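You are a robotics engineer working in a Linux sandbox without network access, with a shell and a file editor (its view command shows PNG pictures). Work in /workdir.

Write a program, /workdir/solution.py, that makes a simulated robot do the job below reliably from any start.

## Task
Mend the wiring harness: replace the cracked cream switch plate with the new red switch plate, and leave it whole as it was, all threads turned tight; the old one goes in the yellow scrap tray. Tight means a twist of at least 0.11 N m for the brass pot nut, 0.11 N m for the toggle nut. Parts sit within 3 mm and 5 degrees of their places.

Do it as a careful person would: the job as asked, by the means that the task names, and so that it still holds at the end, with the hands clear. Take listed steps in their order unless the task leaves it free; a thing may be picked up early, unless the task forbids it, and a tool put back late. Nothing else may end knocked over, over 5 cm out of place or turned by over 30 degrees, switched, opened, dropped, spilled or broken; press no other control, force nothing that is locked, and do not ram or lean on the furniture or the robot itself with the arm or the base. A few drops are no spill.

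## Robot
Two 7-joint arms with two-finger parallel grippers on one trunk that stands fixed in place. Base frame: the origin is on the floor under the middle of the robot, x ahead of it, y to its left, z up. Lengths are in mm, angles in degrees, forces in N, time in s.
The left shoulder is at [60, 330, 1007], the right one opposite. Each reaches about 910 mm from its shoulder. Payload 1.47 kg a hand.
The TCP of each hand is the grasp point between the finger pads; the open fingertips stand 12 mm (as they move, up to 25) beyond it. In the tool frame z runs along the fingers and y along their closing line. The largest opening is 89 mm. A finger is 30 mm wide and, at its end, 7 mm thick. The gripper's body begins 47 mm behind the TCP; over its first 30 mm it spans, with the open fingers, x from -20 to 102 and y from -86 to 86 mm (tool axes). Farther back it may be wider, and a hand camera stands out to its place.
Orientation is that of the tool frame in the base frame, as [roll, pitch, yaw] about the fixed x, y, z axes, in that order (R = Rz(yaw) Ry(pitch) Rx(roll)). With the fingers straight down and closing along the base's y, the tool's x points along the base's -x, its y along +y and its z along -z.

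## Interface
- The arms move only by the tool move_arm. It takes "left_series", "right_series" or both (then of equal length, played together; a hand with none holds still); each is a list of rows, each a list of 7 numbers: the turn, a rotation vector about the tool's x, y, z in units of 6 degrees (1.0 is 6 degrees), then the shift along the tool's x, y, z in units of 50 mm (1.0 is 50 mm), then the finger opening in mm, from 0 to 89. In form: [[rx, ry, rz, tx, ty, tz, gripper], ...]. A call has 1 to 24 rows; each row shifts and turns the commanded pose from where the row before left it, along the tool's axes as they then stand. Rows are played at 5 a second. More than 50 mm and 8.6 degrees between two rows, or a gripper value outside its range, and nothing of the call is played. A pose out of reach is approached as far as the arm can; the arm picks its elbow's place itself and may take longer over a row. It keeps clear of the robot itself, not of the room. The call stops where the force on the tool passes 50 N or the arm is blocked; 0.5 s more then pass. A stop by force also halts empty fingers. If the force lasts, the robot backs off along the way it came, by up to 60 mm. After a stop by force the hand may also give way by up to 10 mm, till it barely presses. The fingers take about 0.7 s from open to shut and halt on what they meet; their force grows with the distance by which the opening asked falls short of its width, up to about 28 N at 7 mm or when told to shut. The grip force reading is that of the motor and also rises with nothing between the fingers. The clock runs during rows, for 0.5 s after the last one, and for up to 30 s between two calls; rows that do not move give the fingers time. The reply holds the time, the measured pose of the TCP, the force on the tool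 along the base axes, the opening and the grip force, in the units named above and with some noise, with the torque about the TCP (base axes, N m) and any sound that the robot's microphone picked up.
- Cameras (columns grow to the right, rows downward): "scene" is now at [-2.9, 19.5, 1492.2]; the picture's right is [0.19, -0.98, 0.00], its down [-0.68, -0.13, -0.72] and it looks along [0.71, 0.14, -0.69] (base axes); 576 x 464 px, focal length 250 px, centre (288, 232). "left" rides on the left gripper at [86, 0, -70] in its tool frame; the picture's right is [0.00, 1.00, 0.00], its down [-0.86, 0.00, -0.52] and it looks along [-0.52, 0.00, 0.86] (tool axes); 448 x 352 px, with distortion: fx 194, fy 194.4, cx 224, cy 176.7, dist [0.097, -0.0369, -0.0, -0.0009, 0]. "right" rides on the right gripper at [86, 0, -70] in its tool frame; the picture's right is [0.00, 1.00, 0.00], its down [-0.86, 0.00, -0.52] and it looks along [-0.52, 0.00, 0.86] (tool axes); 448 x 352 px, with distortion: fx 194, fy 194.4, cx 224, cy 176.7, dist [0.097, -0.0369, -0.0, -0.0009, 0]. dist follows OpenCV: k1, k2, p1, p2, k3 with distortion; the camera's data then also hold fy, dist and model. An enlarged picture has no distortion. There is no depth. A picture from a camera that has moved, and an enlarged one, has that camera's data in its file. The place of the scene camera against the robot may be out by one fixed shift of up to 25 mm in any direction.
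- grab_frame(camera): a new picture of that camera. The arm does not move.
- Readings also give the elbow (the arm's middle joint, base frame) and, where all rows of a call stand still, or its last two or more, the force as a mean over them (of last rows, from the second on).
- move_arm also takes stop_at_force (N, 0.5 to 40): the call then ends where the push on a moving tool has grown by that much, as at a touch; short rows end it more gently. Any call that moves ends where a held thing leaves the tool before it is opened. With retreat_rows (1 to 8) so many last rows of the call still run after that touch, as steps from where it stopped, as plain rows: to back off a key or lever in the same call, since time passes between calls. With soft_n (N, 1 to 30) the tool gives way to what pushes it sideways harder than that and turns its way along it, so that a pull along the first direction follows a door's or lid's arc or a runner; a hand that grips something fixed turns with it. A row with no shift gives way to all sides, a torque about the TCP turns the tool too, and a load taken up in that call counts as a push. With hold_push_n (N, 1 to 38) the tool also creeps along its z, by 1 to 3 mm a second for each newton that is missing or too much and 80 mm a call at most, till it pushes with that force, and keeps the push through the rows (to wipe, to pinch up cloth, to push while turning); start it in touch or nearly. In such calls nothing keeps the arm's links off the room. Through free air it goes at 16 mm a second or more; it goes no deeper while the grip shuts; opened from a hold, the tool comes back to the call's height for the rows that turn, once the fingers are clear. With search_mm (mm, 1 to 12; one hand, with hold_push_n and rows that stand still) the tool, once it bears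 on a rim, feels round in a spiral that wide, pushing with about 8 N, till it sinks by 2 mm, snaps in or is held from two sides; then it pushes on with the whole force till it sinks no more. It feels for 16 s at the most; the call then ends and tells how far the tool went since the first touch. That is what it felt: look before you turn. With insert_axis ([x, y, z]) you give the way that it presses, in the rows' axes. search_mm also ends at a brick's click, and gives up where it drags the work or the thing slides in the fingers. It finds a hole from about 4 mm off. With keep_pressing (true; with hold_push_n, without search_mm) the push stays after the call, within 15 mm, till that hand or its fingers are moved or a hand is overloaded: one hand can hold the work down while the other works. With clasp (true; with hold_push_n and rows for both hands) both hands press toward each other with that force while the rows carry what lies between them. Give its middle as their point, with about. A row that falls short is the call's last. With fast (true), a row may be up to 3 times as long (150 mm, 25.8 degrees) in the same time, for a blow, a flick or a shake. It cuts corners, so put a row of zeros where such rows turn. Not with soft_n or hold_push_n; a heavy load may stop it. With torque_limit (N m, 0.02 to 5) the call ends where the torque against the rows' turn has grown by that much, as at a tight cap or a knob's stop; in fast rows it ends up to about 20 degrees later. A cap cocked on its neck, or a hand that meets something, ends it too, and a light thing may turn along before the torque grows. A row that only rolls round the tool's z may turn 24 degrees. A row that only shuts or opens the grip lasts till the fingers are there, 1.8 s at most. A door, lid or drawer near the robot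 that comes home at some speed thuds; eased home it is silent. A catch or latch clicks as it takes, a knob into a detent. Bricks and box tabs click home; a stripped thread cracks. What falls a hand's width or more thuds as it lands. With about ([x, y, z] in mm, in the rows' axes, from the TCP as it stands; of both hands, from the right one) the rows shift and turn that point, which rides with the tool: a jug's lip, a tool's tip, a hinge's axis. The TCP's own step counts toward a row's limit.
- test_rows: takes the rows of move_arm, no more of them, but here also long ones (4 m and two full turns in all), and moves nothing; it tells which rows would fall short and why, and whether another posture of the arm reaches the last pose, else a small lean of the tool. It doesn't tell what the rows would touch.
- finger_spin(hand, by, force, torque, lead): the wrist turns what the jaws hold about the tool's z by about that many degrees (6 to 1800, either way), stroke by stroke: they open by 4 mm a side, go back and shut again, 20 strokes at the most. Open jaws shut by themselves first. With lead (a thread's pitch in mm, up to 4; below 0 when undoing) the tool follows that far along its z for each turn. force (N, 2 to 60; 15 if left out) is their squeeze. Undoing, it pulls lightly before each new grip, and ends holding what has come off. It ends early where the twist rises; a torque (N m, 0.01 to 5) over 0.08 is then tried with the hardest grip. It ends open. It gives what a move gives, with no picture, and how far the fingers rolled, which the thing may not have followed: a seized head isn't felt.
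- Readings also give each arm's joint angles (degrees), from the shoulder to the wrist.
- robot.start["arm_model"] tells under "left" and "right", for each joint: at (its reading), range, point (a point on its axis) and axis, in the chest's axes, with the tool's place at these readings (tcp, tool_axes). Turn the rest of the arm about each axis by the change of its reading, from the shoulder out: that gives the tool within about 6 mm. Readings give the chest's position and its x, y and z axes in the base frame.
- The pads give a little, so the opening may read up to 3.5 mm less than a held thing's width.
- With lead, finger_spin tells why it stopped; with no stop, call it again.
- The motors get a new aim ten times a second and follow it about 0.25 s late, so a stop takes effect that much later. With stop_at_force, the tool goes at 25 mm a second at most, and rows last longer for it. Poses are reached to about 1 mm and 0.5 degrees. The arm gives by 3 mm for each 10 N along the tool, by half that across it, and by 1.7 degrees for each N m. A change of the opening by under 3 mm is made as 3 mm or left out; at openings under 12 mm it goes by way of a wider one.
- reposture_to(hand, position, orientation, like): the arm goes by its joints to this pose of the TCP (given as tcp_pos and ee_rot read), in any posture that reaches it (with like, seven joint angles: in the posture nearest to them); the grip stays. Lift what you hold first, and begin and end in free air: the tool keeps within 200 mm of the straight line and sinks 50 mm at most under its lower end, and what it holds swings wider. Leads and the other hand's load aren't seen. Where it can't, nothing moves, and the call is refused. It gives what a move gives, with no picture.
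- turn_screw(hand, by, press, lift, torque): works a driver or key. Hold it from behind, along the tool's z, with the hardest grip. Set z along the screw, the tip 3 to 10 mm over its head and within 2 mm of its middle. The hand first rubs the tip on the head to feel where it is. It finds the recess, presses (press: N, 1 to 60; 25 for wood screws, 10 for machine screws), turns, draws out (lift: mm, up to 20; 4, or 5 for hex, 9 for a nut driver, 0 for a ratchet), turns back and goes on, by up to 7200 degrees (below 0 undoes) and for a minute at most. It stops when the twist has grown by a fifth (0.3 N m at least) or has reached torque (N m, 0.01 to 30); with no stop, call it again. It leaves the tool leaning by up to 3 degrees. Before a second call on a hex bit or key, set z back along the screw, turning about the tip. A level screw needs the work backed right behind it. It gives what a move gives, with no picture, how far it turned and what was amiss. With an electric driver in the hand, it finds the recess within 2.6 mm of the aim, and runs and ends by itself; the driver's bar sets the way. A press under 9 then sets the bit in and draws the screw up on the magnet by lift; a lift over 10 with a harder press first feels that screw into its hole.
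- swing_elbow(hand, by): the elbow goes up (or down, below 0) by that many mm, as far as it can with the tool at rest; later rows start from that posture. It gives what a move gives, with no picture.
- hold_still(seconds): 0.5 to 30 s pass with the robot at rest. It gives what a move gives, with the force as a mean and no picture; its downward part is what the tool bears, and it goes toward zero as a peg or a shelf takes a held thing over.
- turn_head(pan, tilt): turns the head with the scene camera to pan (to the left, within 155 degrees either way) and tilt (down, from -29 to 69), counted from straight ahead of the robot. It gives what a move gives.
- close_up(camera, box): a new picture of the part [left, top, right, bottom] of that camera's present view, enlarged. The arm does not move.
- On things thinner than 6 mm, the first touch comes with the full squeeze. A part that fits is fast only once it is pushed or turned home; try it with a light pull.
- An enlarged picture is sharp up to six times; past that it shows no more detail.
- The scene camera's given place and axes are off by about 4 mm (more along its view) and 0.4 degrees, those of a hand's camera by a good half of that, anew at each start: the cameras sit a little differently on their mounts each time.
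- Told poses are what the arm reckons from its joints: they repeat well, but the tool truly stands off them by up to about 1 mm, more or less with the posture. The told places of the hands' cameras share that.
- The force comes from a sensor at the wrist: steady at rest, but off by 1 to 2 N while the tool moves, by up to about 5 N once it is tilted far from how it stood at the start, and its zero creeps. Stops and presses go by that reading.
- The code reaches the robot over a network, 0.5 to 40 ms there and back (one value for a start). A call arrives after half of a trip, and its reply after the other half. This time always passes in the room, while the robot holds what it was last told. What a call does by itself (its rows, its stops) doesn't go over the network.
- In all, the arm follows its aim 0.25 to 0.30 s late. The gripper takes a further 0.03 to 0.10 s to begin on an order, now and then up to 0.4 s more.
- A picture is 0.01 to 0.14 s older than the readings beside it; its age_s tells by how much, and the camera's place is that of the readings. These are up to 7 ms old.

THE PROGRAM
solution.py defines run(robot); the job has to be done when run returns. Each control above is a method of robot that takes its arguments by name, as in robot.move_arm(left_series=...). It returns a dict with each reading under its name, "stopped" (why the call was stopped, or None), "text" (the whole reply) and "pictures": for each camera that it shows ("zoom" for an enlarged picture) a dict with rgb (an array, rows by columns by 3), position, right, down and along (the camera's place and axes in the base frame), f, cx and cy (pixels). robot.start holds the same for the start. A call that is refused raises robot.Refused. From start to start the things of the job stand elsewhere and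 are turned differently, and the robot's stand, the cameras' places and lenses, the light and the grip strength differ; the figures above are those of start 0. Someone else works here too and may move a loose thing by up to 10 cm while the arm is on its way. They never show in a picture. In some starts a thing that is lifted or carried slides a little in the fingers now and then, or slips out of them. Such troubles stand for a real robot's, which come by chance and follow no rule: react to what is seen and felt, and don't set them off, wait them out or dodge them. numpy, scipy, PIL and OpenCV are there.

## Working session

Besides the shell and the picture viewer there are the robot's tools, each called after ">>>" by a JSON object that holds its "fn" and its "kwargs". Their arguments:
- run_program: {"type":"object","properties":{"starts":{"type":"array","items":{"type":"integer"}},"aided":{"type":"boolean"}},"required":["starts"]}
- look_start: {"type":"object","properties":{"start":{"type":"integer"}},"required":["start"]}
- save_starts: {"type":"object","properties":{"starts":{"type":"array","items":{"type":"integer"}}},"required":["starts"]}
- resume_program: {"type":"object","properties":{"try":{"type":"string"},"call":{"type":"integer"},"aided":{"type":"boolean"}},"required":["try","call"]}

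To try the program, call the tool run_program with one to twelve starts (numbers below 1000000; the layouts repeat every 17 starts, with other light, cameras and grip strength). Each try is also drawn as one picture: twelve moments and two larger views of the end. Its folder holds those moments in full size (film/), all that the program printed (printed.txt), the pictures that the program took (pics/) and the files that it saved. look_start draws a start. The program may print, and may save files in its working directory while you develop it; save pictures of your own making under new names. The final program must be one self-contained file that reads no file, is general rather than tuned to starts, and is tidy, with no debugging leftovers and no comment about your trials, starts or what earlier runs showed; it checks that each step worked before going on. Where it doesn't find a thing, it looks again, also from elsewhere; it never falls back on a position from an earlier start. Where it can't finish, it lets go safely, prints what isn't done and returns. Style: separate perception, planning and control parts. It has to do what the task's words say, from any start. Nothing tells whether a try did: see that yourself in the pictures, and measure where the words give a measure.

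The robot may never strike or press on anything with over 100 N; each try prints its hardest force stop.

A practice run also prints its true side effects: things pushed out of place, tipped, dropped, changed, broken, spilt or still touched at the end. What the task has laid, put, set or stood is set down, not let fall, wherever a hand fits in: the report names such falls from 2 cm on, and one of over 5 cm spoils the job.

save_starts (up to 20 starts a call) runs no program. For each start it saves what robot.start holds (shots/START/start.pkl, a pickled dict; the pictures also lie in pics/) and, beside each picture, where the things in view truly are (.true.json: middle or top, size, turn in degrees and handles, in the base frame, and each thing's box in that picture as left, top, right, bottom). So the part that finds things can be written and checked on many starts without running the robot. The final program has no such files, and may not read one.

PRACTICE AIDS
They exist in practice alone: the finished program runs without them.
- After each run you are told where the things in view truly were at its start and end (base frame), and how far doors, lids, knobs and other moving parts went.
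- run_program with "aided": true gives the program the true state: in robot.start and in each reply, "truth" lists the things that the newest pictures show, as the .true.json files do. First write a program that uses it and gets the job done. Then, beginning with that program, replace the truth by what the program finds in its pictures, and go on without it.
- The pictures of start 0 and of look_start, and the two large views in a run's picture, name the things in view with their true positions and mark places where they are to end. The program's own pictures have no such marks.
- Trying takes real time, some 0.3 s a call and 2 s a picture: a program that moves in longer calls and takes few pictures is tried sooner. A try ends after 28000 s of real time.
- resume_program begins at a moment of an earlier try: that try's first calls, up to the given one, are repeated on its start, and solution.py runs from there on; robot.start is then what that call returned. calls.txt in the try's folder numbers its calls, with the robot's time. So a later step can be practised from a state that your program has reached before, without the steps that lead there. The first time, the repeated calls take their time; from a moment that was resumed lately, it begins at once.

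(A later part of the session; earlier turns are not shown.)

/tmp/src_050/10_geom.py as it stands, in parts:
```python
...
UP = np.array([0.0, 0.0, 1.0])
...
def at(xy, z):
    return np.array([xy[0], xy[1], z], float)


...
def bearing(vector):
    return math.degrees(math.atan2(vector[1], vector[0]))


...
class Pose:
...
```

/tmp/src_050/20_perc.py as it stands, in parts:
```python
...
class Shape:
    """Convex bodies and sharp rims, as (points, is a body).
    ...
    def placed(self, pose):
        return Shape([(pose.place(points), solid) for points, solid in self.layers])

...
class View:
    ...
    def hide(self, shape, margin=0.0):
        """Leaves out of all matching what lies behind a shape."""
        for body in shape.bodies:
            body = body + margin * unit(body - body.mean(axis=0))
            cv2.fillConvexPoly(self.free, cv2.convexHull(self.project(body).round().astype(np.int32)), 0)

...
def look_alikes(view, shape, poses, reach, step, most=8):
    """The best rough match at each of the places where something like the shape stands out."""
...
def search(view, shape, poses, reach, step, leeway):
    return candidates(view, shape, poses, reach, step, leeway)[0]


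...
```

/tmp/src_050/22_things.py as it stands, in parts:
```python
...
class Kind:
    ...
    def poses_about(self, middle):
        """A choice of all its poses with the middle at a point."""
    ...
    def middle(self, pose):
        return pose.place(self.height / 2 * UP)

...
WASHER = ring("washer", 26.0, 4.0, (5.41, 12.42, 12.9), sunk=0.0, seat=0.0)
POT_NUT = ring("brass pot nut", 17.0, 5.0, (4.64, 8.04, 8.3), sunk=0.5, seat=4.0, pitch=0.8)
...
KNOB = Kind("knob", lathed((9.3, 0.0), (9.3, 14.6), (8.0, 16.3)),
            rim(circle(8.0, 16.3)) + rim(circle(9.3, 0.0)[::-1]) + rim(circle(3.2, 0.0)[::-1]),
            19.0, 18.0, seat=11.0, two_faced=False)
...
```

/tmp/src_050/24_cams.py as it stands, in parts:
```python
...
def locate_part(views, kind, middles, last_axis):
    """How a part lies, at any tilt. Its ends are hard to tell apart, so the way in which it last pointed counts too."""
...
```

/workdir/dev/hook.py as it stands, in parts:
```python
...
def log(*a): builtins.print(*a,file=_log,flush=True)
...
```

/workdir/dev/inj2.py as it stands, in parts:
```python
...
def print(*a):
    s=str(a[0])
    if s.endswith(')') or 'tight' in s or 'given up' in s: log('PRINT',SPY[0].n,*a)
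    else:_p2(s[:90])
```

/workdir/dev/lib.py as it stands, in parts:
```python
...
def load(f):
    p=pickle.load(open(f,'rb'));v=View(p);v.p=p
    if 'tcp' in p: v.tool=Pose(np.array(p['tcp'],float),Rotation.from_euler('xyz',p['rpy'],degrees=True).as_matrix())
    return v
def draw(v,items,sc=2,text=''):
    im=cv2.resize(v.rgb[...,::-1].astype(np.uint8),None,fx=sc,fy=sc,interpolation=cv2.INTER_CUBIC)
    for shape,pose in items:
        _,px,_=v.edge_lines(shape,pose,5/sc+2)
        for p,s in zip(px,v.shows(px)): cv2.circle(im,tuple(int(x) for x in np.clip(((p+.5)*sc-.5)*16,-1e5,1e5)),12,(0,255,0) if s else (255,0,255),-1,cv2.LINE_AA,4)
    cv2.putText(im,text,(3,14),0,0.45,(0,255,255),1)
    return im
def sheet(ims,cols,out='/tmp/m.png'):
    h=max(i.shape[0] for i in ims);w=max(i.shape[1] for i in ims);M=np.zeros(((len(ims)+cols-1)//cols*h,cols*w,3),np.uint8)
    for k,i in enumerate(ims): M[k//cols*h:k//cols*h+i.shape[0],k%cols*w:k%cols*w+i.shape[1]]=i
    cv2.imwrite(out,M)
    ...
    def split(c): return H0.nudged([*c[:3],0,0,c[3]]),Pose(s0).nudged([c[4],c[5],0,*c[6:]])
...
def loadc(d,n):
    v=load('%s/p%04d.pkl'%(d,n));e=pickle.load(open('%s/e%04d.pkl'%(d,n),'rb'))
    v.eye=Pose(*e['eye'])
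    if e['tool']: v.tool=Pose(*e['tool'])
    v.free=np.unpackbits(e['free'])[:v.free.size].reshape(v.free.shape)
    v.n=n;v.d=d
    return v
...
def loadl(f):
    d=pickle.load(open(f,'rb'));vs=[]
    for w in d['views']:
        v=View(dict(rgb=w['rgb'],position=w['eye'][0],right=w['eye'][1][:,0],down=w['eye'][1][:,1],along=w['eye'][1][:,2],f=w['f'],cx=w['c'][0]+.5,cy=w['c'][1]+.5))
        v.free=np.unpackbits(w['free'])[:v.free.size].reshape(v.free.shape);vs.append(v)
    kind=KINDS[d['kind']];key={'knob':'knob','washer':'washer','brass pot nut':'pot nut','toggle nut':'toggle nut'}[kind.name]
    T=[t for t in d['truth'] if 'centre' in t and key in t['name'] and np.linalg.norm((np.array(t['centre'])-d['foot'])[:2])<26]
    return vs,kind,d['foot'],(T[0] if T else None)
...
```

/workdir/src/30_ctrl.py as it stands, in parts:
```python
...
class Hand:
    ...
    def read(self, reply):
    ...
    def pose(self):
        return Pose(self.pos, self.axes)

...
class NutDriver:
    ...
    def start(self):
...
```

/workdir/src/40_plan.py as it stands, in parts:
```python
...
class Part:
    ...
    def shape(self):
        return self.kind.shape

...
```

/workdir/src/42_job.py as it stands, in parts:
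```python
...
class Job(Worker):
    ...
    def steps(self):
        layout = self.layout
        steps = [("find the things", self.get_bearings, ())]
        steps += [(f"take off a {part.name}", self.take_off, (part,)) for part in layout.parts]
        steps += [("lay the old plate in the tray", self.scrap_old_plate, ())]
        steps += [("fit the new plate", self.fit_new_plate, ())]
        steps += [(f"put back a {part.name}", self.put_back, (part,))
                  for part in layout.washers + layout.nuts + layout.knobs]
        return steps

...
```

View /tmp/m.png

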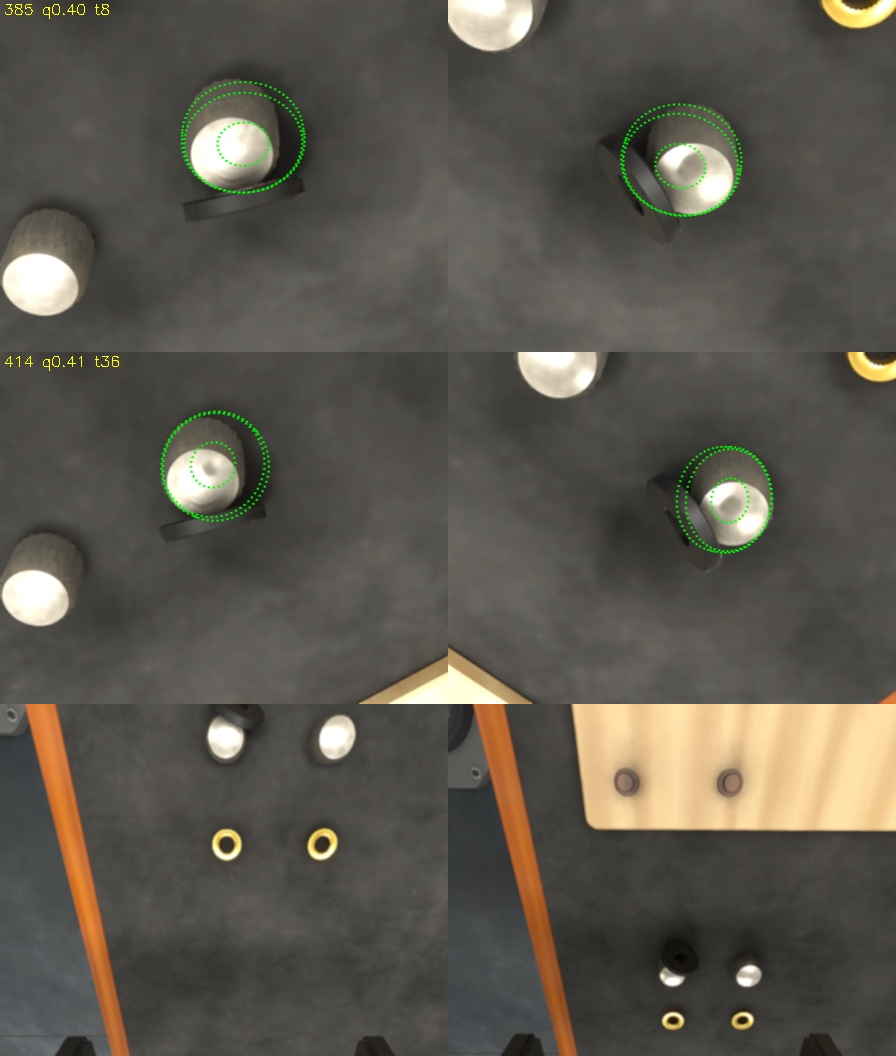

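```bash
cd /workdir; cat src/20_perc.py
```

```text
# ======================================================================================================
# Perception: matching shapes to the edges in a picture
# ======================================================================================================

FAINT = 6.0         # grey levels: weaker edges are more likely grain or shadows


def circle(radius, z, x=0.0, corners=48):
    angle = np.linspace(0.0, 2 * math.pi, corners, endpoint=False)
    return np.stack([x + radius * np.cos(angle), radius * np.sin(angle), np.full(corners, float(z))], axis=1)


def rounded_rectangle(length, width, radius, z):
    points = circle(radius, z) @ yawed(3.75).T
    points[:, :2] += np.sign(points[:, :2]) * [length / 2 - radius, width / 2 - radius]
    return points


def spaced(loop, spacing):
    """Evenly spaced points along a closed line, and its directions there."""
    sides = np.roll(loop, -1, axis=0) - loop
    ends = np.cumsum(np.linalg.norm(sides, axis=1))
    marks = np.linspace(0.0, ends[-1], max(16, int(ends[-1] / spacing)), endpoint=False)
    side = np.searchsorted(ends, marks, side="right")
    return loop[side] + sides[side] - unit(sides[side]) * (ends[side] - marks)[:, None], unit(sides[side])


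@dataclass
class Shape:
    """Convex bodies and sharp rims, as (points, is a body).

    A body hides what is listed before it. A rim shows from the side on which it runs anticlockwise.
    """
    layers: list = field(default_factory=list)

    def __add__(self, other):
        return Shape(self.layers + other.layers)

    def placed(self, pose):
        return Shape([(pose.place(points), solid) for points, solid in self.layers])

    @property
    def bodies(self):
        return [points for points, solid in self.layers if solid]

    @property
    def corners(self):
        return np.vstack([points for points, _ in self.layers])

    def gaps(self, points):
        """About how far each point lies outside the bodies."""
        planes = [ConvexHull(body).equations for body in self.bodies]
        return np.min([(points @ plane[:, :3].T + plane[:, 3]).max(axis=-1) for plane in planes], axis=0)

    def roofs(self):
        """Points round and over each body, at the height of its top."""
        points = []
        for body in self.bodies:
            hull = ConvexHull(body[:, :2])
            grid = box(*(np.arange(low, high, 5.0) for low, high in zip(hull.min_bound, hull.max_bound)), (1.0,))
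            inside = grid[(grid @ hull.equations.T).max(axis=1) < 0]
            points.append(np.vstack([spaced(body[hull.vertices], 3.0)[0], inside]) * [1, 1, 0] + body[:, 2].max() * UP)
        return np.vstack(points)

    def contour(self, eye, spacing):
        """Points along the edges that are seen from the eye, with their directions."""
        along = unit(self.corners.mean(axis=0) - eye)
        across = np.linalg.svd(along[None])[2][1:]
        flatten = lambda points: 1000 * (points - eye) @ across.T / ((points - eye) @ along)[:, None]
        points, directions = np.zeros((0, 3)), np.zeros((0, 3))
        for loop, solid in self.layers:
            if solid:
                loop = loop[cv2.convexHull(flatten(loop).astype(np.float32), returnPoints=False)[:, 0]]
                planes = ConvexHull(flatten(loop)).equations
                seen = (flatten(points) @ planes[:, :2].T + planes[:, 2]).max(axis=1) > 2.0
                points, directions = points[seen], directions[seen]
            elif unit(np.cross(loop[1] - loop[0], loop[2] - loop[1])) @ unit(eye - loop[0]) < 0.12:
                continue
            points, directions = map(np.vstack, zip((points, directions), spaced(loop, spacing)))
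        return points, directions


def slab(length, width, radius, bottom, top):
    return Shape([(np.vstack([rounded_rectangle(length, width, radius, z) for z in (bottom, top)]), True)])


def lathed(*profile):
    """A round body, from the (radius, height) corners of its profile."""
    return Shape([(np.vstack([circle(radius, z) for radius, z in profile]), True)])


def rim(points):
    return Shape([(points, False)])


class View:
    """A picture with the place of its camera."""

    def __init__(self, picture):
        self.rgb = np.asarray(picture["rgb"], np.float32)
        self.eye = Pose(np.array(picture["position"], float),
                        np.array([picture[name] for name in ("right", "down", "along")], float).T)
        self.focal, self.centre = picture["f"], np.array([picture["cx"], picture["cy"]], float) - 0.5
        self.size = np.array(self.rgb.shape[1::-1])
        self.free = np.pad(np.ones(self.size[::-1] - 4, np.uint8), 2)
        self.fields = {}

    def project(self, points):
        local = self.eye.local(points)
        return self.centre + self.focal * local[..., :2] / np.maximum(local[..., 2:], 1.0)

    def at_height(self, points, z):
        """Where things that show at these points stand if their height is known."""
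        rays = points - self.eye.pos
        return self.eye.pos + rays * (z - self.eye.pos[2]) / rays[..., 2:]

    def pixel_size(self, point):
        return max(self.eye.local(point)[2], 20.0) / self.focal

    def hide(self, shape, margin=0.0):
        """Leaves out of all matching what lies behind a shape."""
        for body in shape.bodies:
            body = body + margin * unit(body - body.mean(axis=0))
            cv2.fillConvexPoly(self.free, cv2.convexHull(self.project(body).round().astype(np.int32)), 0)

    def shows(self, pixels):
        index = np.clip(np.round(pixels), 0, self.size - 1).astype(int)
        return self.free[index[..., 1], index[..., 0]] > 0

    @staticmethod
    def sample(image, pixels):
        pixels = pixels.astype(np.float32)
        return cv2.remap(image, pixels[..., 0], pixels[..., 1], cv2.INTER_LINEAR)

    def tint(self, points):
        """How much redder and bluer than green the picture is at most of these points."""
        red, green, blue = np.log(self.sample(self.rgb, self.project(points)[None])[0] + 4).T
        return np.median(red - green), np.median(blue - green)

    def edge_lines(self, shape, pose, spacing):
        """The shape's contour points in its own frame, their pixels and the normals there."""
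        points, directions = shape.contour(pose.local(self.eye.pos), spacing * self.pixel_size(pose.pos))
        pixels = self.project(pose.place(points))
        along = unit(self.project(pose.place(points + 0.1 * directions)) - pixels + 1e-9)
        return points, pixels, along[:, ::-1] * [1.0, -1.0]

    def edge_field(self, blur, faint):
        """The direction of the edges as a doubled angle, of length near one on any clear edge.

        Edges with less contrast than the grain, or than faint grey levels, count for little.
        """
        if (blur, faint) not in self.fields:
            smooth = cv2.GaussianBlur(self.rgb, None, blur)
            dx, dy = cv2.Sobel(smooth, -1, 1, 0), cv2.Sobel(smooth, -1, 0, 1)
            xx, yy, xy = (dx * dx).sum(axis=2), (dy * dy).sum(axis=2), (dx * dy).sum(axis=2)
            texture = 6.0 * np.percentile(xx + yy, 35) + 30.0 * (1.0 + faint ** 2 / (blur ** 2 + 1.0))
            self.fields[blur, faint] = np.dstack([xx - yy, 2 * xy]) * (self.free / (xx + yy + texture))[..., None]
        return self.fields[blur, faint]

    def agreement(self, shape, pose, shifts, step=0.0, wary=False):
        """How well the edges run along a shape's contours, up to one, at each of some shifts that lie a step apart.

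        A wary match, for a thing that may lie anywhere and anyhow, gives little for faint or straight edges.
        """
        step /= self.pixel_size(pose.pos)
        points, _, normals = self.edge_lines(shape, pose, max(4.0, 1.2 * step) if step else 3.0)
        pixels = self.project(pose.place(points) + shifts[:, None])
        doubled = np.stack([normals[:, 0] ** 2 - normals[:, 1] ** 2, 2 * normals[:, 0] * normals[:, 1]], axis=-1)
        straight = wary * doubled.mean(axis=0)
        weights = 1.0 - doubled @ straight
        edges = self.edge_field(round(max(1.0, 0.4 * step) * 2) / 2, wary * FAINT)
        along = (self.sample(edges, pixels) * doubled).sum(axis=2) @ weights
        return along / np.maximum(self.shows(pixels) @ weights, 0.4 * weights.sum()) - 0.15 * straight @ straight

    def nearest_edges(self, pixels, normals, reach):
        """How far along each normal the nearest clear edge lies; NaN where there is none."""
        steps = np.arange(-reach - 1.0, reach + 1.01, 0.5)
        lines = pixels[:, None] + steps[:, None] * normals[:, None]
        aside = normals[:, None, ::-1] * [1.0, -1.0]
        smooth = cv2.GaussianBlur(self.rgb, None, 0.7)
        colours = sum(self.sample(smooth, lines + k * aside) for k in (-1.5, 0.0, 1.5)) / 3
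        slope = np.linalg.norm(colours[:, 2:] - colours[:, :-2], axis=2)
        before, here, after = slope[:, :-2], slope[:, 1:-1], slope[:, 2:]
        peaks = (here >= before) & (here > after) & (here > 1.5 + 0.02 * colours.mean(axis=(1, 2))[:, None])
        offsets = steps[2:-2] + 0.25 * (before - after) / np.minimum(before - 2 * here + after, -1e-6)
        merit = np.where(peaks, np.sqrt(here) * np.exp(-(steps[2:-2] / reach) ** 2), 0.0)
        best = merit.argmax(axis=1)
        return np.where(peaks.any(axis=1) & self.shows(pixels), offsets[np.arange(len(best)), best], np.nan)


@dataclass
class Match:
    pose: Pose
    quality: float


def rate(view, shape, pose, wary=False):
    return Match(pose, float(view.agreement(shape, pose, np.zeros((1, 3)), wary=wary)[0]))


def ranked(matches):
    return sorted(matches, key=lambda match: -match.quality)


def scan(view, shape, poses, reach, step, wary=False):
    """Slides a shape sideways round each of the poses, and returns the places where it matches well."""
    tiles = math.ceil(reach / (12 * step))
    middles = (2 * np.arange(tiles) + 1 - tiles) * reach / tiles
    ticks = step * np.arange(-round(reach / tiles / step), round(reach / tiles / step) + 1)
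    shifts, matches = box(ticks, ticks, (0.0,)), []
    for pose in (Pose(pose.pos + [x, y, 0.0], pose.axes) for pose in poses for x in middles for y in middles):
        agreement = view.agreement(shape, pose, shifts, step, wary)
        peaks = np.flatnonzero(agreement == ndimage.maximum_filter(agreement.reshape(len(ticks), -1), 5).ravel())
        matches += [Match(Pose(pose.pos + shifts[k], pose.axes), float(agreement[k]))
                    for k in peaks[np.argsort(-agreement[peaks])[:3]]]
    return ranked(matches)


def align(views, shape, poses, leeway, reach=5.0):
    """Finds the change that lays a shape's contours on the edges in several pictures.

    poses(change) gives the shape's pose for each view; leeway tells how large each part of the change may be.
    """
    leeway = np.asarray(leeway, float)
    change, ones = np.zeros(len(leeway)), np.eye(len(leeway))
    for width in (reach, reach, 0.6 * reach + 0.8, 2.5, 2.0, 2.0):
        varied = [poses((change + 0.01 * one) * leeway) for one in ones]
        offsets, slopes = [], []
        for k, (view, pose) in enumerate(zip(views, poses(change * leeway))):
            points, pixels, normals = view.edge_lines(shape, pose, 3.0)
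            offsets.append(view.nearest_edges(pixels, normals, width))
            slopes.append(np.stack([((view.project(other[k].place(points)) - pixels) * normals).sum(axis=1) / 0.01
                                    for other in varied], axis=1))
        found = np.isfinite(np.concatenate(offsets))
        offsets, slopes = np.concatenate(offsets)[found], np.vstack(slopes)[found]
        step = np.zeros(len(leeway))
        for scale in np.geomspace(0.6 * width, 0.25 * width, 5):
            weights = 0.5 / (1 + ((offsets - slopes @ step) / scale) ** 2) ** 2
            weighted = slopes.T * weights
            step = np.linalg.solve(weighted @ slopes + ones, weighted @ offsets - change)
        change += step
    return change * leeway


def fit(view, shape, pose, leeway, reach=5.0):
    """Corrects a pose that may be off by the leeway along and about its own axes."""
    return rate(view, shape, pose.nudged(align([view], shape, lambda change: [pose.nudged(change)], leeway, reach)))


def candidates(view, shape, poses, reach, step, leeway):
    """The best few matches within reach of any of the poses."""
    rough = scan(view, shape, poses, reach, step)[:6]
    pixels = float(np.clip(1.5 * step / view.pixel_size(poses[0].pos), 4.0, 10.0))
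    return ranked(fit(view, shape, match.pose, leeway, pixels) for match in rough
                  if match.quality >= rough[0].quality - 0.25)


def look_alikes(view, shape, poses, reach, step, most=8):
    """The best rough match at each of the places where something like the shape stands out."""
    places, found = [], []
    for match in scan(view, shape, poses, reach, step, wary=True):
        pixels = view.project(match.pose.place(shape.corners))
        middle, size = pixels.mean(axis=0), np.ptp(pixels, axis=0).max()
        if view.shows(pixels).mean() > 0.7 and all(np.linalg.norm(middle - place) > 0.7 * size for place in places):
            places.append(middle)
            found.append(match)
            if len(found) == most:
                break
    return found


def search(view, shape, poses, reach, step, leeway):
    return candidates(view, shape, poses, reach, step, leeway)[0]


def fit_to_all(views, shape, pose, leeway):
    pose = pose.nudged(align(views, shape, lambda change: [pose.nudged(change)] * len(views), leeway, 6.0))
    return Match(pose, float(np.mean([rate(view, shape, pose, wary=True).quality for view in views])))


def locate(views, shape, poses, line, leeway):
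    """Finds a thing near a line of shifts in pictures from several sides, which together tell its height and tilt."""
    ticks = np.arange(-3.0, 4.0)
    shifts = np.vstack([1.7 * box(ticks, ticks, (0.0,)) + shift for shift in line])
    for step in (1.7, 0.8):
        scores = np.array([sum(view.agreement(shape, pose, shifts, step, True) for view in views) for pose in poses])
        best = [Pose(poses[k].pos + shifts[scores[k].argmax()], poses[k].axes) for k in np.argsort(-scores.max(axis=1))]
        shifts = shifts[scores.max(axis=0).argmax()] + box(0.8 * ticks, 0.8 * ticks, 1.3 * ticks)
    return ranked(fit_to_all(views, shape, pose, leeway) for pose in best[:8])[0]
```

```bash
cd /workdir; grep -h "SEE sight_part_on_post" runs/051_start*/log.txt | awk '{print $NF}' | sort | tr '\n' ' '; echo; for s in 0 1 2 4 6 13 14; do echo "== $s"; grep -h "PRINT\|SEE sight_part_on_post" runs/051_start$s/log.txt | grep -v "missing\|tight" | sed 's/  SEE sight_part_on_post search.*q/ q/; s/PRINT //; s/put back a //' | tr '\n' ';' | cut -c1-700; echo; done
```

```text
q0.10 q0.10 q0.11 q0.11 q0.12 q0.13 q0.13 q0.15 q0.15 q0.18 q0.20 q0.20 q0.22 q0.23 q0.25 q0.26 q0.27 q0.27 q0.33 q0.38 q0.65 q0.68 q0.68 q0.68 q0.68 q0.69 q0.70 q0.70 q0.71 q0.73 q0.74 q0.76 q0.76 q0.76 q0.77 q0.78 q0.79 q0.81 q0.82 q0.82 q0.82 q0.82 q0.83 q0.83 q0.84 q0.86 q0.86 q0.87 q0.88 q0.88 q0.90 
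== 0
411 washer: (beside); q0.11;471 washer: (over 4); q0.71;539 brass pot nut: (over 5); q0.82;678 brass pot nut: (over 20); q0.84;825 toggle nut: (over 19); q0.70;973 knob: (over 20); q0.88;1051 knob: (over 9); q0.90;1108 Done.;

== 1
385 washer: (over 13); q0.76;453 washer: (over 17); q0.73;517 brass pot nut: (beside); q0.18;641 brass pot nut: (beside); q0.27;784 toggle nut: (over 18); q0.68;949 knob: (beside); q0.25;965 knob: the fingers do not get down round the knob;1021 knob: (beside); q0.13;1115 Done.;

== 2
383 washer: (over 3); q0.68;453 washer: (over 4); q0.65;523 brass pot nut: (over 10); q0.79;714 brass pot nut: (over 16); q0.77;842 toggle nut: (over 9); q0.68;999 knob: (over 13); q0.33;1086 knob: (over 20); q0.83;1147 Done.;

== 4
53 take off a knob: it slipped out of the fingers;73 take off a knob: it slipped out of the fingers;128 take off a knob: it slipped out of the fingers;531 washer: (over 16); q0.76;597 washer: (beside); q0.11;644 brass pot nut: (beside); q0.22;695 brass pot nut: it slipped out of the fingers; q0.26;840 brass pot nut: (over 14); q0.81;986 toggle nut: (over 4); q0.68;1120 knob: (beside); q0.20;1232 knob: (beside); q0.13;1282 knob: it slipped out of the fingers;1328 Done.;

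== 6
393 washer: (over 9); q0.76;461 washer: (over 2); q0.74;532 brass pot nut: (over 17); q0.82;677 brass pot nut: (over 9); q0.82;824 toggle nut: (over 5); q0.69;997 knob: (over 19); q0.23;1143 knob: (over 19); q0.88;1197 Done.;

== 13
374 washer: (beside); q0.10;449 washer: (over 2); q0.78;523 brass pot nut: (over 2); q0.82;662 brass pot nut: (over 12); q0.83;790 toggle nut: (beside); q0.15;895 knob: (over 5); q0.86;965 knob: (beside); q0.12;1059 Done.;

== 14
379 washer: it slipped out of the fingers; q0.10;437 washer: (over 19); q0.38;511 washer: (over 8); q0.70;574 brass pot nut: (beside); q0.20;687 brass pot nut: (beside); q0.27;822 toggle nut: (beside); q0.15;929 knob: (over 4); q0.86;1005 knob: (over 11); q0.87;1037 knob: it slipped out of the fingers;1089 Done.;
```

```bash
cd /workdir; grep "SEE sight_part " runs/051_start9/log.txt | cut -c1-90; cat > dev/hid.py <<'EOF'
exec(open('/workdir/dev/lib.py').read())
others=[(KNOB,(699,-323)),(KNOB,(647.6,-322.6)),(POT_NUT,(703,-371)),(POT_NUT,(648,-371))]
sh=sum((k.shape.placed(Pose(at(p,900.))) for k,p in others),Shape())
ims=[]
for n in (385,414):
    f='runs/051_start9/l%04d.pkl'%n
    for mode in (0,1):
        vs,kind,foot,T=loadl(f);d=pickle.load(open(f,'rb'))
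        if mode:
            for v in vs: v.hide(sh,1.0)
        t=time.time();m=locate_part(vs,kind,d['line'],d['last'])
        print(n,mode,kind.middle(m.pose),'tilt %.0f dir %.0f q%.2f'%(m.pose.tilt,bearing(m.pose.axes[:,2]),m.quality),'line',d['line'][0],d['line'][-1],time.time()-t)
        if mode: ims+=[draw(v,[(kind.shape,m.pose)],1) for v in vs]
    true=Pose(np.array([653,-312,912.]))
    m=locate_part(vs,kind,np.array([[653,-312,z] for z in (908.,912.,916.)]),d['last'])
    print('  at truth',kind.middle(m.pose),'tilt %.0f dir %.0f q%.2f'%(m.pose.tilt,bearing(m.pose.axes[:,2]),m.quality));ims+=[draw(v,[(kind.shape,m.pose)],1) for v in vs]
for n in (380,387,389,409):
    v=loadc('runs/051_start9',n);mid=pickle.load(open('runs/051_start9/e%04d.pkl'%n,'rb'))['mid'];v.hide(sh,1.0)
    mid=WASHER.middle(Pose(mid))
    poses=[p for h in (0,33.) for p in WASHER.poses_about(mid+h*UP)]
    ms=look_alikes(v,WASHER.shape,poses,90.,2.)
    print(n,' '.join('%s/%d/%.2f'%(WASHER.middle(m.pose).astype(int),m.pose.tilt,m.quality) for m in ms[:5]))
    ims.append(draw(v,[(WASHER.shape,m.pose) for m in ms[:2]],1))
sheet(ims,4)
EOF
python3 dev/hid.py
```

```text
  SEE sight_part search [ 647.39 -323.31  900.06] yaw 0.0 [0. 0. 0.] q0.93
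  SEE sight_part search [ 698.86 -327.13  900.32] yaw 0.0 [0. 0. 0.] q0.95
  SEE sight_part search [ 698.88 -323.42  900.37] yaw 0.0 [0. 0. 0.] q0.92
  SEE sight_part search [ 647.97 -371.48  899.89] yaw 0.0 [0. 0. 0.] q0.97
  SEE sight_part search [ 702.65 -371.42  899.87] yaw 0.0 [0. 0. 0.] q0.97
  SEE sight_part search [576.94  30.78 900.36] yaw 0.0 [0. 0. 0.] q0.95
385 0 [ 647.55 -319.86  902.4 ] tilt 8 dir 61 q0.40 line [ 651.42 -317.41  900.94] [ 650.89 -320.85  926.94] 1.6216893196105957
385 1 [ 645.75 -320.95  903.08] tilt 66 dir -151 q0.32 line [ 651.42 -317.41  900.94] [ 650.89 -320.85  926.94] 1.5627968311309814
  at truth [ 652.96 -311.88  910.76] tilt 63 dir 68 q0.36
414 0 [ 646.62 -320.73  902.94] tilt 36 dir -104 q0.41 line [ 652.78 -317.36  900.94] [ 651.99 -303.94  926.94] 1.6644494533538818
414 1 [ 651.64 -321.42  905.41] tilt 57 dir -41 q0.27 line [ 652.78 -317.36  900.94] [ 651.99 -303.94  926.94] 1.6667242050170898
  at truth [ 648.14 -317.16  907.4 ] tilt 82 dir -132 q0.20
380 [ 699 -369  904]/29/0.36 [ 574 -328  937]/59/0.31 [ 645 -363  937]/29/0.30 [ 558 -416  904]/89/0.25 [ 562 -357  904]/89/0.24
387 [ 646 -369  904]/29/0.42 [ 641 -329  937]/29/0.37 [ 703 -369  904]/29/0.30 [ 684 -329  937]/29/0.27 [ 668 -380  904]/89/0.16
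389 [ 654 -329  937]/29/0.48 [ 564 -312  937]/89/0.41 [ 646 -369  904]/30/0.39 [ 556 -329  937]/89/0.39 [ 566 -363  937]/89/0.28
409 [ 627 -219  937]/59/0.46 [ 674 -219  937]/30/0.39 [ 729 -227  937]/89/0.34 [ 594 -194  937]/30/0.34 [ 656 -313  904]/59/0.33
```

View /tmp/m.png

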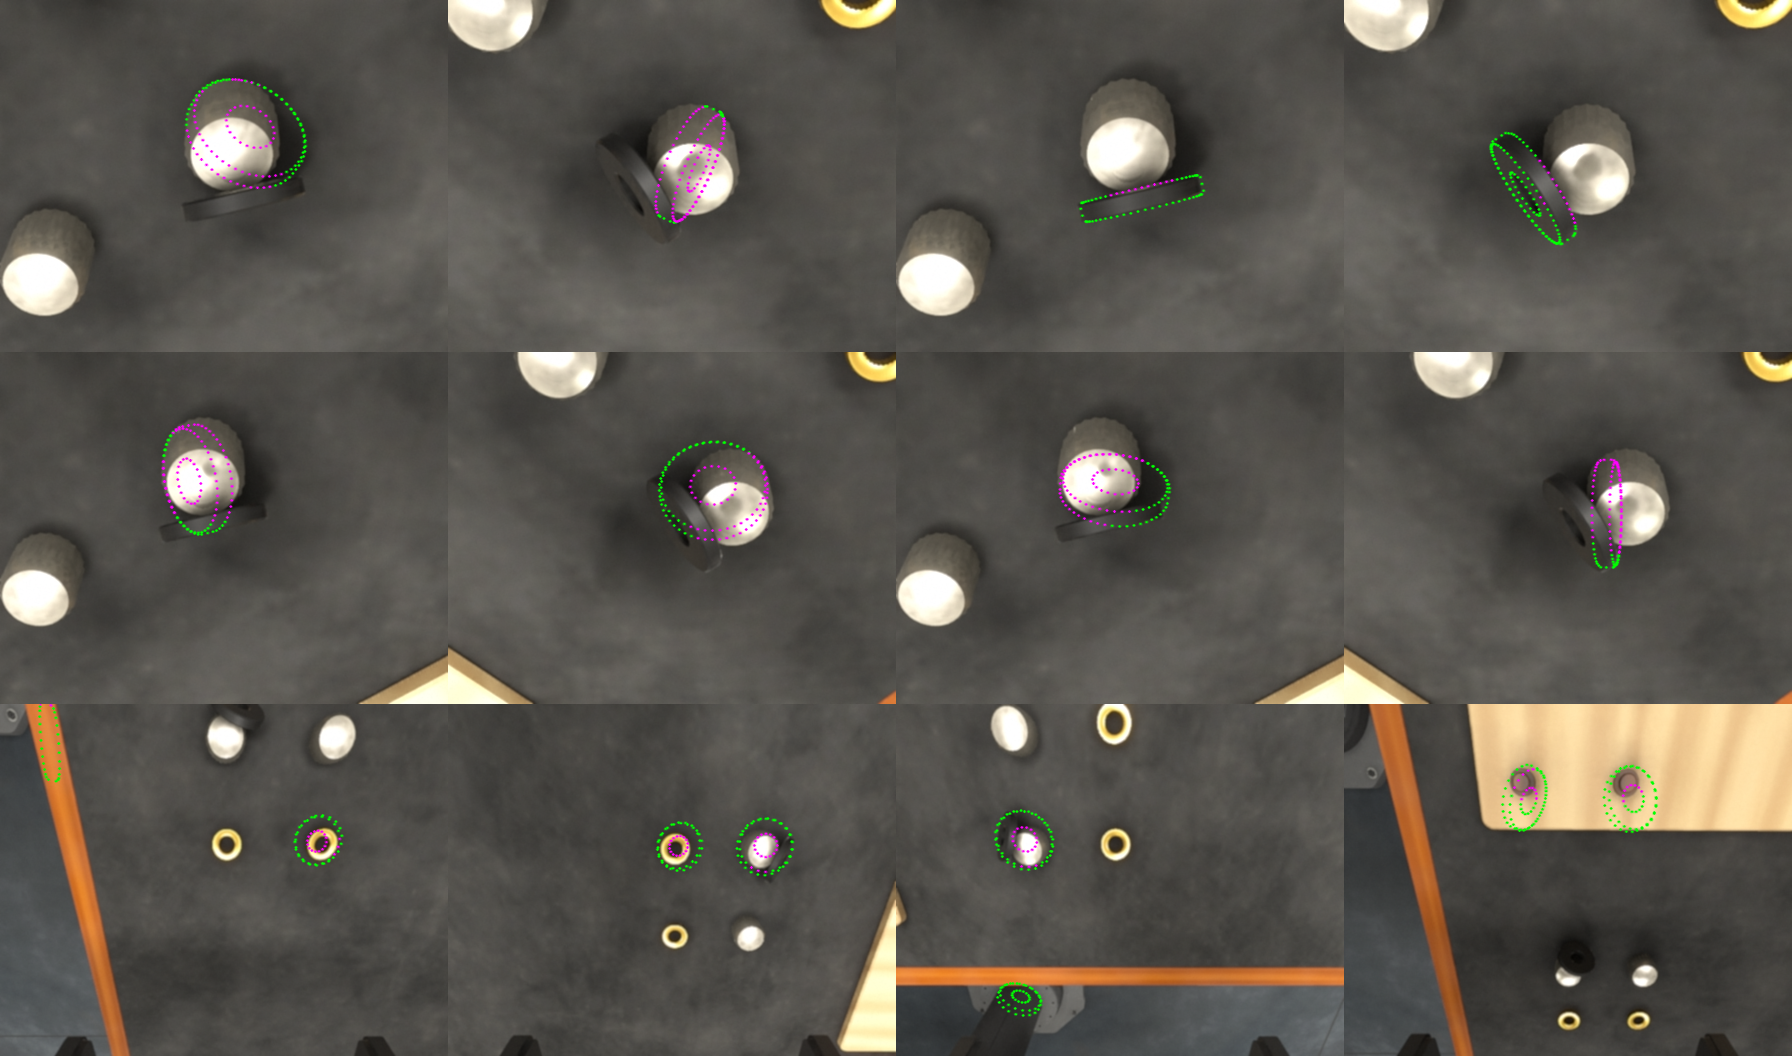

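```bash
cd /workdir; python3 - <<'EOF'
import glob,re
for f in sorted(glob.glob('runs/0[345]*_start*/log.txt')):
    L=open(f).read().split('\n');step=''
    for i,l in enumerate(L):
        if l.startswith('STEP'): step=l.split(' ',2)[2]
        if 'left the tool' in l and not f.startswith('runs/050'):
            prev=[x for x in L[max(0,i-8):i-1] if re.match(r'\d+ [lr]',x)]
            p=lambda x:re.search(r'\[[^\]]*\]',x)[0] if x else ''
            print(f[5:-8],step[:26],'|',' '.join(L[i-1].split()[:2]),re.search(r'row \d+',l)[0] if 'row' in l else '',p(prev[-1] if prev else ''),'->',p(L[i-1]),L[i+1][10:70] if 'TRUTH' in L[i+1] else '')
EOF
```

```text
038_start12 cycle | 149 r20 row 18 [558.1, -339.5, 1007.1] -> [546.7, -350.0, 1006.8]  domkno[493,-405,909]/25/0
038_start12 cycle | 275 r6 row 6 [583.3, -285.4, 926.0] -> [584.0, -285.3, 938.1]  potnut[584,-284,902]/-111/0
038_start4 cycle | 122 r10 row 10 [494.3, -376.9, 1007.1] -> [514.7, -285.1, 1009.1]  domkno[521,-349,909]/171/0
038_start9 cycle | 95 r4 row 4 [649.0, -334.9, 941.6] -> [648.7, -335.0, 959.3]  domkno[656,-328,909]/-153/89
038_start9 cycle | 96 r1 row 1 [648.7, -335.0, 959.3] -> [648.6, -335.1, 959.1]  domkno[657,-328,909]/-153/90
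045_start38 take off a washer | 261 r12 row 8 [498.1, -462.2, 1006.5] -> [497.5, -461.6, 969.6] 
045_start40 take off a knob | 28 r8 row 6 [639.9, -114.8, 1006.4] -> [647.1, -311.7, 1006.1] 
045_start54 put back a brass pot nut | 432 r9 row 7 [696.5, -334.8, 1006.4] -> [616.0, -138.8, 1007.0] 
049_start53 take off a knob | 27 r6 row 6 [539.0, -164.7, 987.2] -> [539.1, -163.9, 1000.2] 
049_start56 put back a brass pot nut | 431 r4 row 4 [649.2, -423.4, 938.2] -> [649.1, -423.6, 956.1] 
049_start56 put back a knob | 729 r3 row 3 [547.3, -423.9, 956.5] -> [546.9, -424.2, 985.9] 
049_start57 fit the new plate | 385 l12 row 8 [744.5, -67.7, 958.7] -> [745.4, -66.5, 991.3] 
051_start14 put back a washer | 379 r7 row 5 [547.9, -25.9, 1007.3] -> [579.1, -182.2, 1007.7]  drewas[561,-143,912]/-110/0
051_start14 put back a knob | 1037 r3 row 1 [591.2, -479.1, 956.5] -> [591.0, -479.1, 956.4] 
051_start4 take off a knob | 53 r10 row 5 [490.4, -59.9, 1007.2] -> [519.2, -221.4, 1006.6]  domkno[538,-176,909]/158/90
051_start4 take off a knob | 73 r7 row 6 [536.9, -181.7, 1007.4] -> [546.5, -379.2, 1007.4]  domkno[525,-412,909]/168/89
051_start4 take off a knob | 128 r3 row 3 [547.1, -374.4, 960.0] -> [547.0, -373.9, 989.6]  domkno[547,-384,909]/68/180
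051_start4 put back a brass pot nut | 695 r8 row 7 [598.5, -374.4, 1007.2] -> [493.8, -132.2, 1007.4]  potnut[524,-198,910]/-23/0
051_start4 put back a knob | 1282 r2 row 2 [494.7, -371.1, 989.1] -> [494.5, -371.0, 1007.5]  domkno[494,-325,909]/-45/0
051_start9 take off a knob | 50 r9 row 7 [640.3, -10.6, 1006.6] -> [690.0, -277.1, 1006.6]  domkno[676,-181,918]/108/153
051_start9 take off a washer | 376 r11 row 9 [639.7, -65.0, 1006.9] -> [646.2, -373.8, 1006.6]  drewas[653,-312,912]/-122/63
```

```bash
cd /workdir; cat dev/lay.py | head -50; python3 - <<'EOF'
import glob,re,os
b={}
for f in sorted(glob.glob('runs/*_start*/p0006.pkl')):
    s=int(re.search(r'start(\d+)',f)[1]);b[s%17]=f
print(sorted(b.items()))
EOF
```

```text
import pickle,glob,sys,json,time,re,os
for _f in sorted(glob.glob('/workdir/src/*.py')): exec(open(_f).read())
np.set_printoptions(precision=1,suppress=True,linewidth=200)
HS={0:(590,-10),3:(590,-10),1:(440,-10),2:(540,-110),5:(540,-110),8:(540,-110),4:(490,-60),6:(640,-60),7:(490,-110),16:(490,-110),9:(640,-10),10:(540,-60),11:(590,-60),12:(540,-10),13:(440,-110),14:(590,-160),15:(490,40)}
def layout_of(d):
    f=sorted(glob.glob(d+'/pics/*_zoom.json'))[0];p=json.load(open(f));p['rgb']=cv2.imread(f[:-4]+'png')[...,::-1]
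    bench=BenchMap(View(p));L=Layout();H=HS[int(d.split('start')[1])%17]
    found={"holder": bench.holder(L.holder_outline), "tray": bench.tray(), "new plate": bench.new_plate()}
    L.holder=Pose(at(H,944.),yawed(90));err=found['holder'].pos-L.holder.pos
    L.tray=Pose(at(found["tray"].pos-err,900),found["tray"].axes)
    plate=Pose(at(found["new plate"].pos-err,917),found["new plate"].axes)
    behind=-np.sign(plate.local(L.holder.pos)[1])
    L.new_plate.pose,L.rest=plate,plate.nudged([0,REST_OFFSET*behind,-REST_HEIGHT,0,0,0])
    L.board=Pose(np.array([H[0]+62,H[1]-178,908.]))
    L.spots=bench.view.at_height(bench.points.reshape(-1,3),900+err[2])-err
    L.room,L.covered=bench.floor_plan(found['holder'],(L.things()+TRAY.placed(L.tray)).placed(Pose(err)))
    return L
def plan(L,marks=[],s=1.0):
    im=np.zeros((int(330*s),int(750*s),3),np.uint8);H=L.holder.pos
    P=lambda p:(int((H[1]+270-p[1])*s),int((H[0]+220-p[0])*s))
    for p,r,c in zip(L.spots,L.room,L.covered):
        q=P(p);cv2.rectangle(im,q,(q[0]+3,q[1]+3),(0,0,160) if c else (int(min(r*3+30,130)),)*3 if r>0 else (0,0,0),-1)
    for p in L.things().roofs(): cv2.circle(im,P(p),0,(255,255-int(min(255,(p[2]-900)*4)),0),-1)
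    for k,p in enumerate(marks): cv2.circle(im,P(p),10,(0,255,255),1);cv2.putText(im,str(k),(P(p)[0]-4,P(p)[1]+4),0,0.4,(0,255,255),1)
    return im
if __name__=='__main__':
  ims=[]
  for d in sys.argv[1:]:
    L=layout_of('/workdir/runs/'+d);marks=[];t=time.time()
    for part in L.parts:
        side=L.side_for(L.seat(part));spot=L.free_spot(side,part);ax=L.way_down(side,part,spot,0)
        tools=L.tools_round(side,part,spot,0.)
        print(side[0],spot[:2],'h%.0f room%.1f'%(heading_of(ax),L.room_round(part,spot,tools).max()),end=' | ')
        part.fitted=False;part.pose=Pose(spot);marks.append(spot)
    print('%.1fs'%(time.time()-t));ims.append(plan(L,marks))
  cv2.imwrite('/tmp/m.png',np.vstack([np.hstack(ims[k:k+2]) for k in range(0,len(ims),2)]))
[(0, 'runs/051_start0/p0006.pkl'), (1, 'runs/051_start1/p0006.pkl'), (2, 'runs/051_start2/p0006.pkl'), (3, 'runs/046_start71/p0006.pkl'), (4, 'runs/051_start4/p0006.pkl'), (5, 'runs/049_start56/p0006.pkl'), (6, 'runs/051_start6/p0006.pkl'), (7, 'runs/049_start58/p0006.pkl'), (9, 'runs/051_start9/p0006.pkl'), (10, 'runs/050_start10/p0006.pkl'), (11, 'runs/029_start28/p0006.pkl'), (12, 'runs/038_start12/p0006.pkl'), (13, 'runs/051_start13/p0006.pkl'), (14, 'runs/051_start14/p0006.pkl')]
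```

```bash
cd /workdir; cp -r src /tmp/src_051; python3 - <<'EOF'
import glob,re,os
b={}
for d in sorted(glob.glob('runs/04[5-9]_start*')+glob.glob('runs/05*_start*')):
    s=int(re.search(r'start(\d+)',d)[1])
    if glob.glob(d+'/pics/*_zoom.json'): b[s%17]=d[5:]
open('/tmp/lays','w').write(' '.join(b[k] for k in sorted(b)));print(len(b),b)
EOF
python3 dev/lay.py $(cat /tmp/lays | cut -d' ' -f1-16) | sed 's/ h-\?[0-9]* room/ /g; s/\.\([0-9]\)\]/]/g' | cut -c1-220; cp /tmp/m.png /tmp/m_old.png
```

```text
17 {4: '051_start4', 5: '049_start56', 6: '051_start6', 7: '049_start58', 3: '048_start122', 9: '051_start9', 8: '047_start42', 10: '050_start10', 11: '048_start62', 12: '048_start63', 13: '051_start13', 14: '051_start14', 15: '047_start49', 16: '047_start50', 0: '051_start0', 1: '051_start1', 2: '051_start2'}
r [ 600.7 -323] 6.0 | r [ 651.8 -323] 6.0 | r [ 703.  -323] 6.0 | r [ 606.7 -371] 6.0 | r [ 657.9 -374] 6.0 | r [ 603.7 -425] 6.0 | r [ 712.  -377] 6.0 | 0.5s
r [ 442.9 -329] 6.0 | r [ 494.3 -329] 6.0 | r [ 542.7 -329] 6.0 | r [ 442.9 -378] 6.0 | r [ 494.3 -381] 6.0 | r [ 597.1 -341] 6.0 | r [ 548.7 -384] 6.0 | 0.4s
r [ 547.4 -425] 6.0 | r [ 598.8 -425] 6.0 | r [ 647.1 -425] 6.0 | r [ 547.4 -474] 6.0 | r [ 598.8 -477] 6.0 | r [ 695.5 -449] 6.0 | r [ 653.2 -483] 6.0 | 0.6s
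r [ 597.  -321] 6.0 | r [ 648.3 -321] 6.0 | r [ 699.6 -321] 6.0 | r [ 600.  -369] 6.0 | r [ 651.3 -372] 6.0 | r [ 597. -424.] 6.0 | r [ 705.6 -375] 6.0 | 0.6s
r [ 495.7 -379] 6.0 | r [ 547.  -379] 6.0 | r [ 598.3 -379] 6.0 | r [ 498.8 -427] 6.0 | r [ 550.1 -430] 6.0 | r [ 649.6 -394] 6.0 | r [ 604.4 -433] 6.0 | 0.4s
r [ 546.4 -425] 6.0 | r [ 597.6 -425] 6.0 | r [ 648.8 -425] 6.0 | r [ 570.5 -467] 6.0 | r [ 621.7 -470] 6.0 | r [ 543.4 -515] 6.0 | r [ 697.  -449] 6.0 | 0.4s
r [ 651.5 -381] 6.0 | r [ 703.  -378] 6.0 | r [ 651.5 -430] 6.0 | r [ 700.  -427] 6.0 | r [ 678.8 -472] 6.0 | r [ 651.5 -518] 6.0 | r [ 615.1 -342] 6.0 | 0.6s
r [ 501.5 -424] 6.0 | r [ 552.4 -424] 6.0 | r [ 603.3 -424] 6.0 | r [ 525.4 -466] 6.0 | r [ 576.4 -469] 6.0 | r [ 654.3 -439] 6.0 | r [ 510.5 -517] 6.0 | 0.4s
r [ 545.  -425] 6.0 | r [ 596.  -425] 6.0 | r [ 647.  -425] 6.0 | r [ 569.  -467] 6.0 | r [ 620.  -470] 6.0 | r [ 698.  -440] 6.0 | r [ 584.  -518] 6.0 | 0.4s
r [ 647.3 -322] 6.0 | r [ 698.8 -322] 6.0 | r [ 647.3 -370] 6.0 | r [ 695.7 -370] 6.0 | l [577.8  -1] 4.7 | r [ 647.3 -425] 6.0 | r [ 701.8 -425] 6.0 | 2.0s
r [ 546.4 -376] 6.0 | r [ 597.7 -376] 6.0 | r [ 648.9 -376] 6.0 | r [ 543.4 -424] 6.0 | r [ 594.7 -427] 6.0 | r [ 648.9 -430] 6.0 | r [ 697.1 -400] 6.0 | 0.4s
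r [ 597.4 -372] 6.0 | r [ 648.8 -372] 6.0 | r [ 697.1 -372] 6.0 | r [ 597.4 -421. ] 6.0 | r [ 648.8 -424] 6.0 | r [ 703.2 -427] 6.0 | r [ 597.4 -475] 6.0 | 0.4s
r [ 545.5 -326] 6.0 | r [ 596.7 -326] 6.0 | r [ 648.  -326] 6.0 | r [ 548.5 -374] 6.0 | r [ 599.8 -377] 6.0 | r [ 696.3 -350] 6.0 | r [ 545.5 -429] 6.0 | 0.4s
r [ 447.  -423] 6.0 | r [ 498.3 -420] 6.0 | r [ 546.7 -423] 6.0 | r [ 471.1 -466] 6.0 | r [ 522.5 -469] 6.0 | r [ 595.1 -447] 6.0 | r [ 570.9 -496] 6.0 | 0.4s
r [ 591.3 -479] 6.0 | r [ 642.7 -479] 6.0 | r [ 691.1 -479] 6.0 | r [ 615.5 -521] 6.0 | r [ 666.9 -524] 6.0 | r [549.  -25] 6.0 | r [ 555.  -440] 6.0 | 0.4s
r [ 497.2 -273. ] 6.0 | r [ 548.4 -273. ] 6.0 | r [ 599.5 -273. ] 6.0 | r [ 503.2 -321] 6.0 | r [ 554.4 -324] 6.0 | r [ 497.2 -375] 6.0 | r [ 608.5 -327] 6.0 | 0.4s
```

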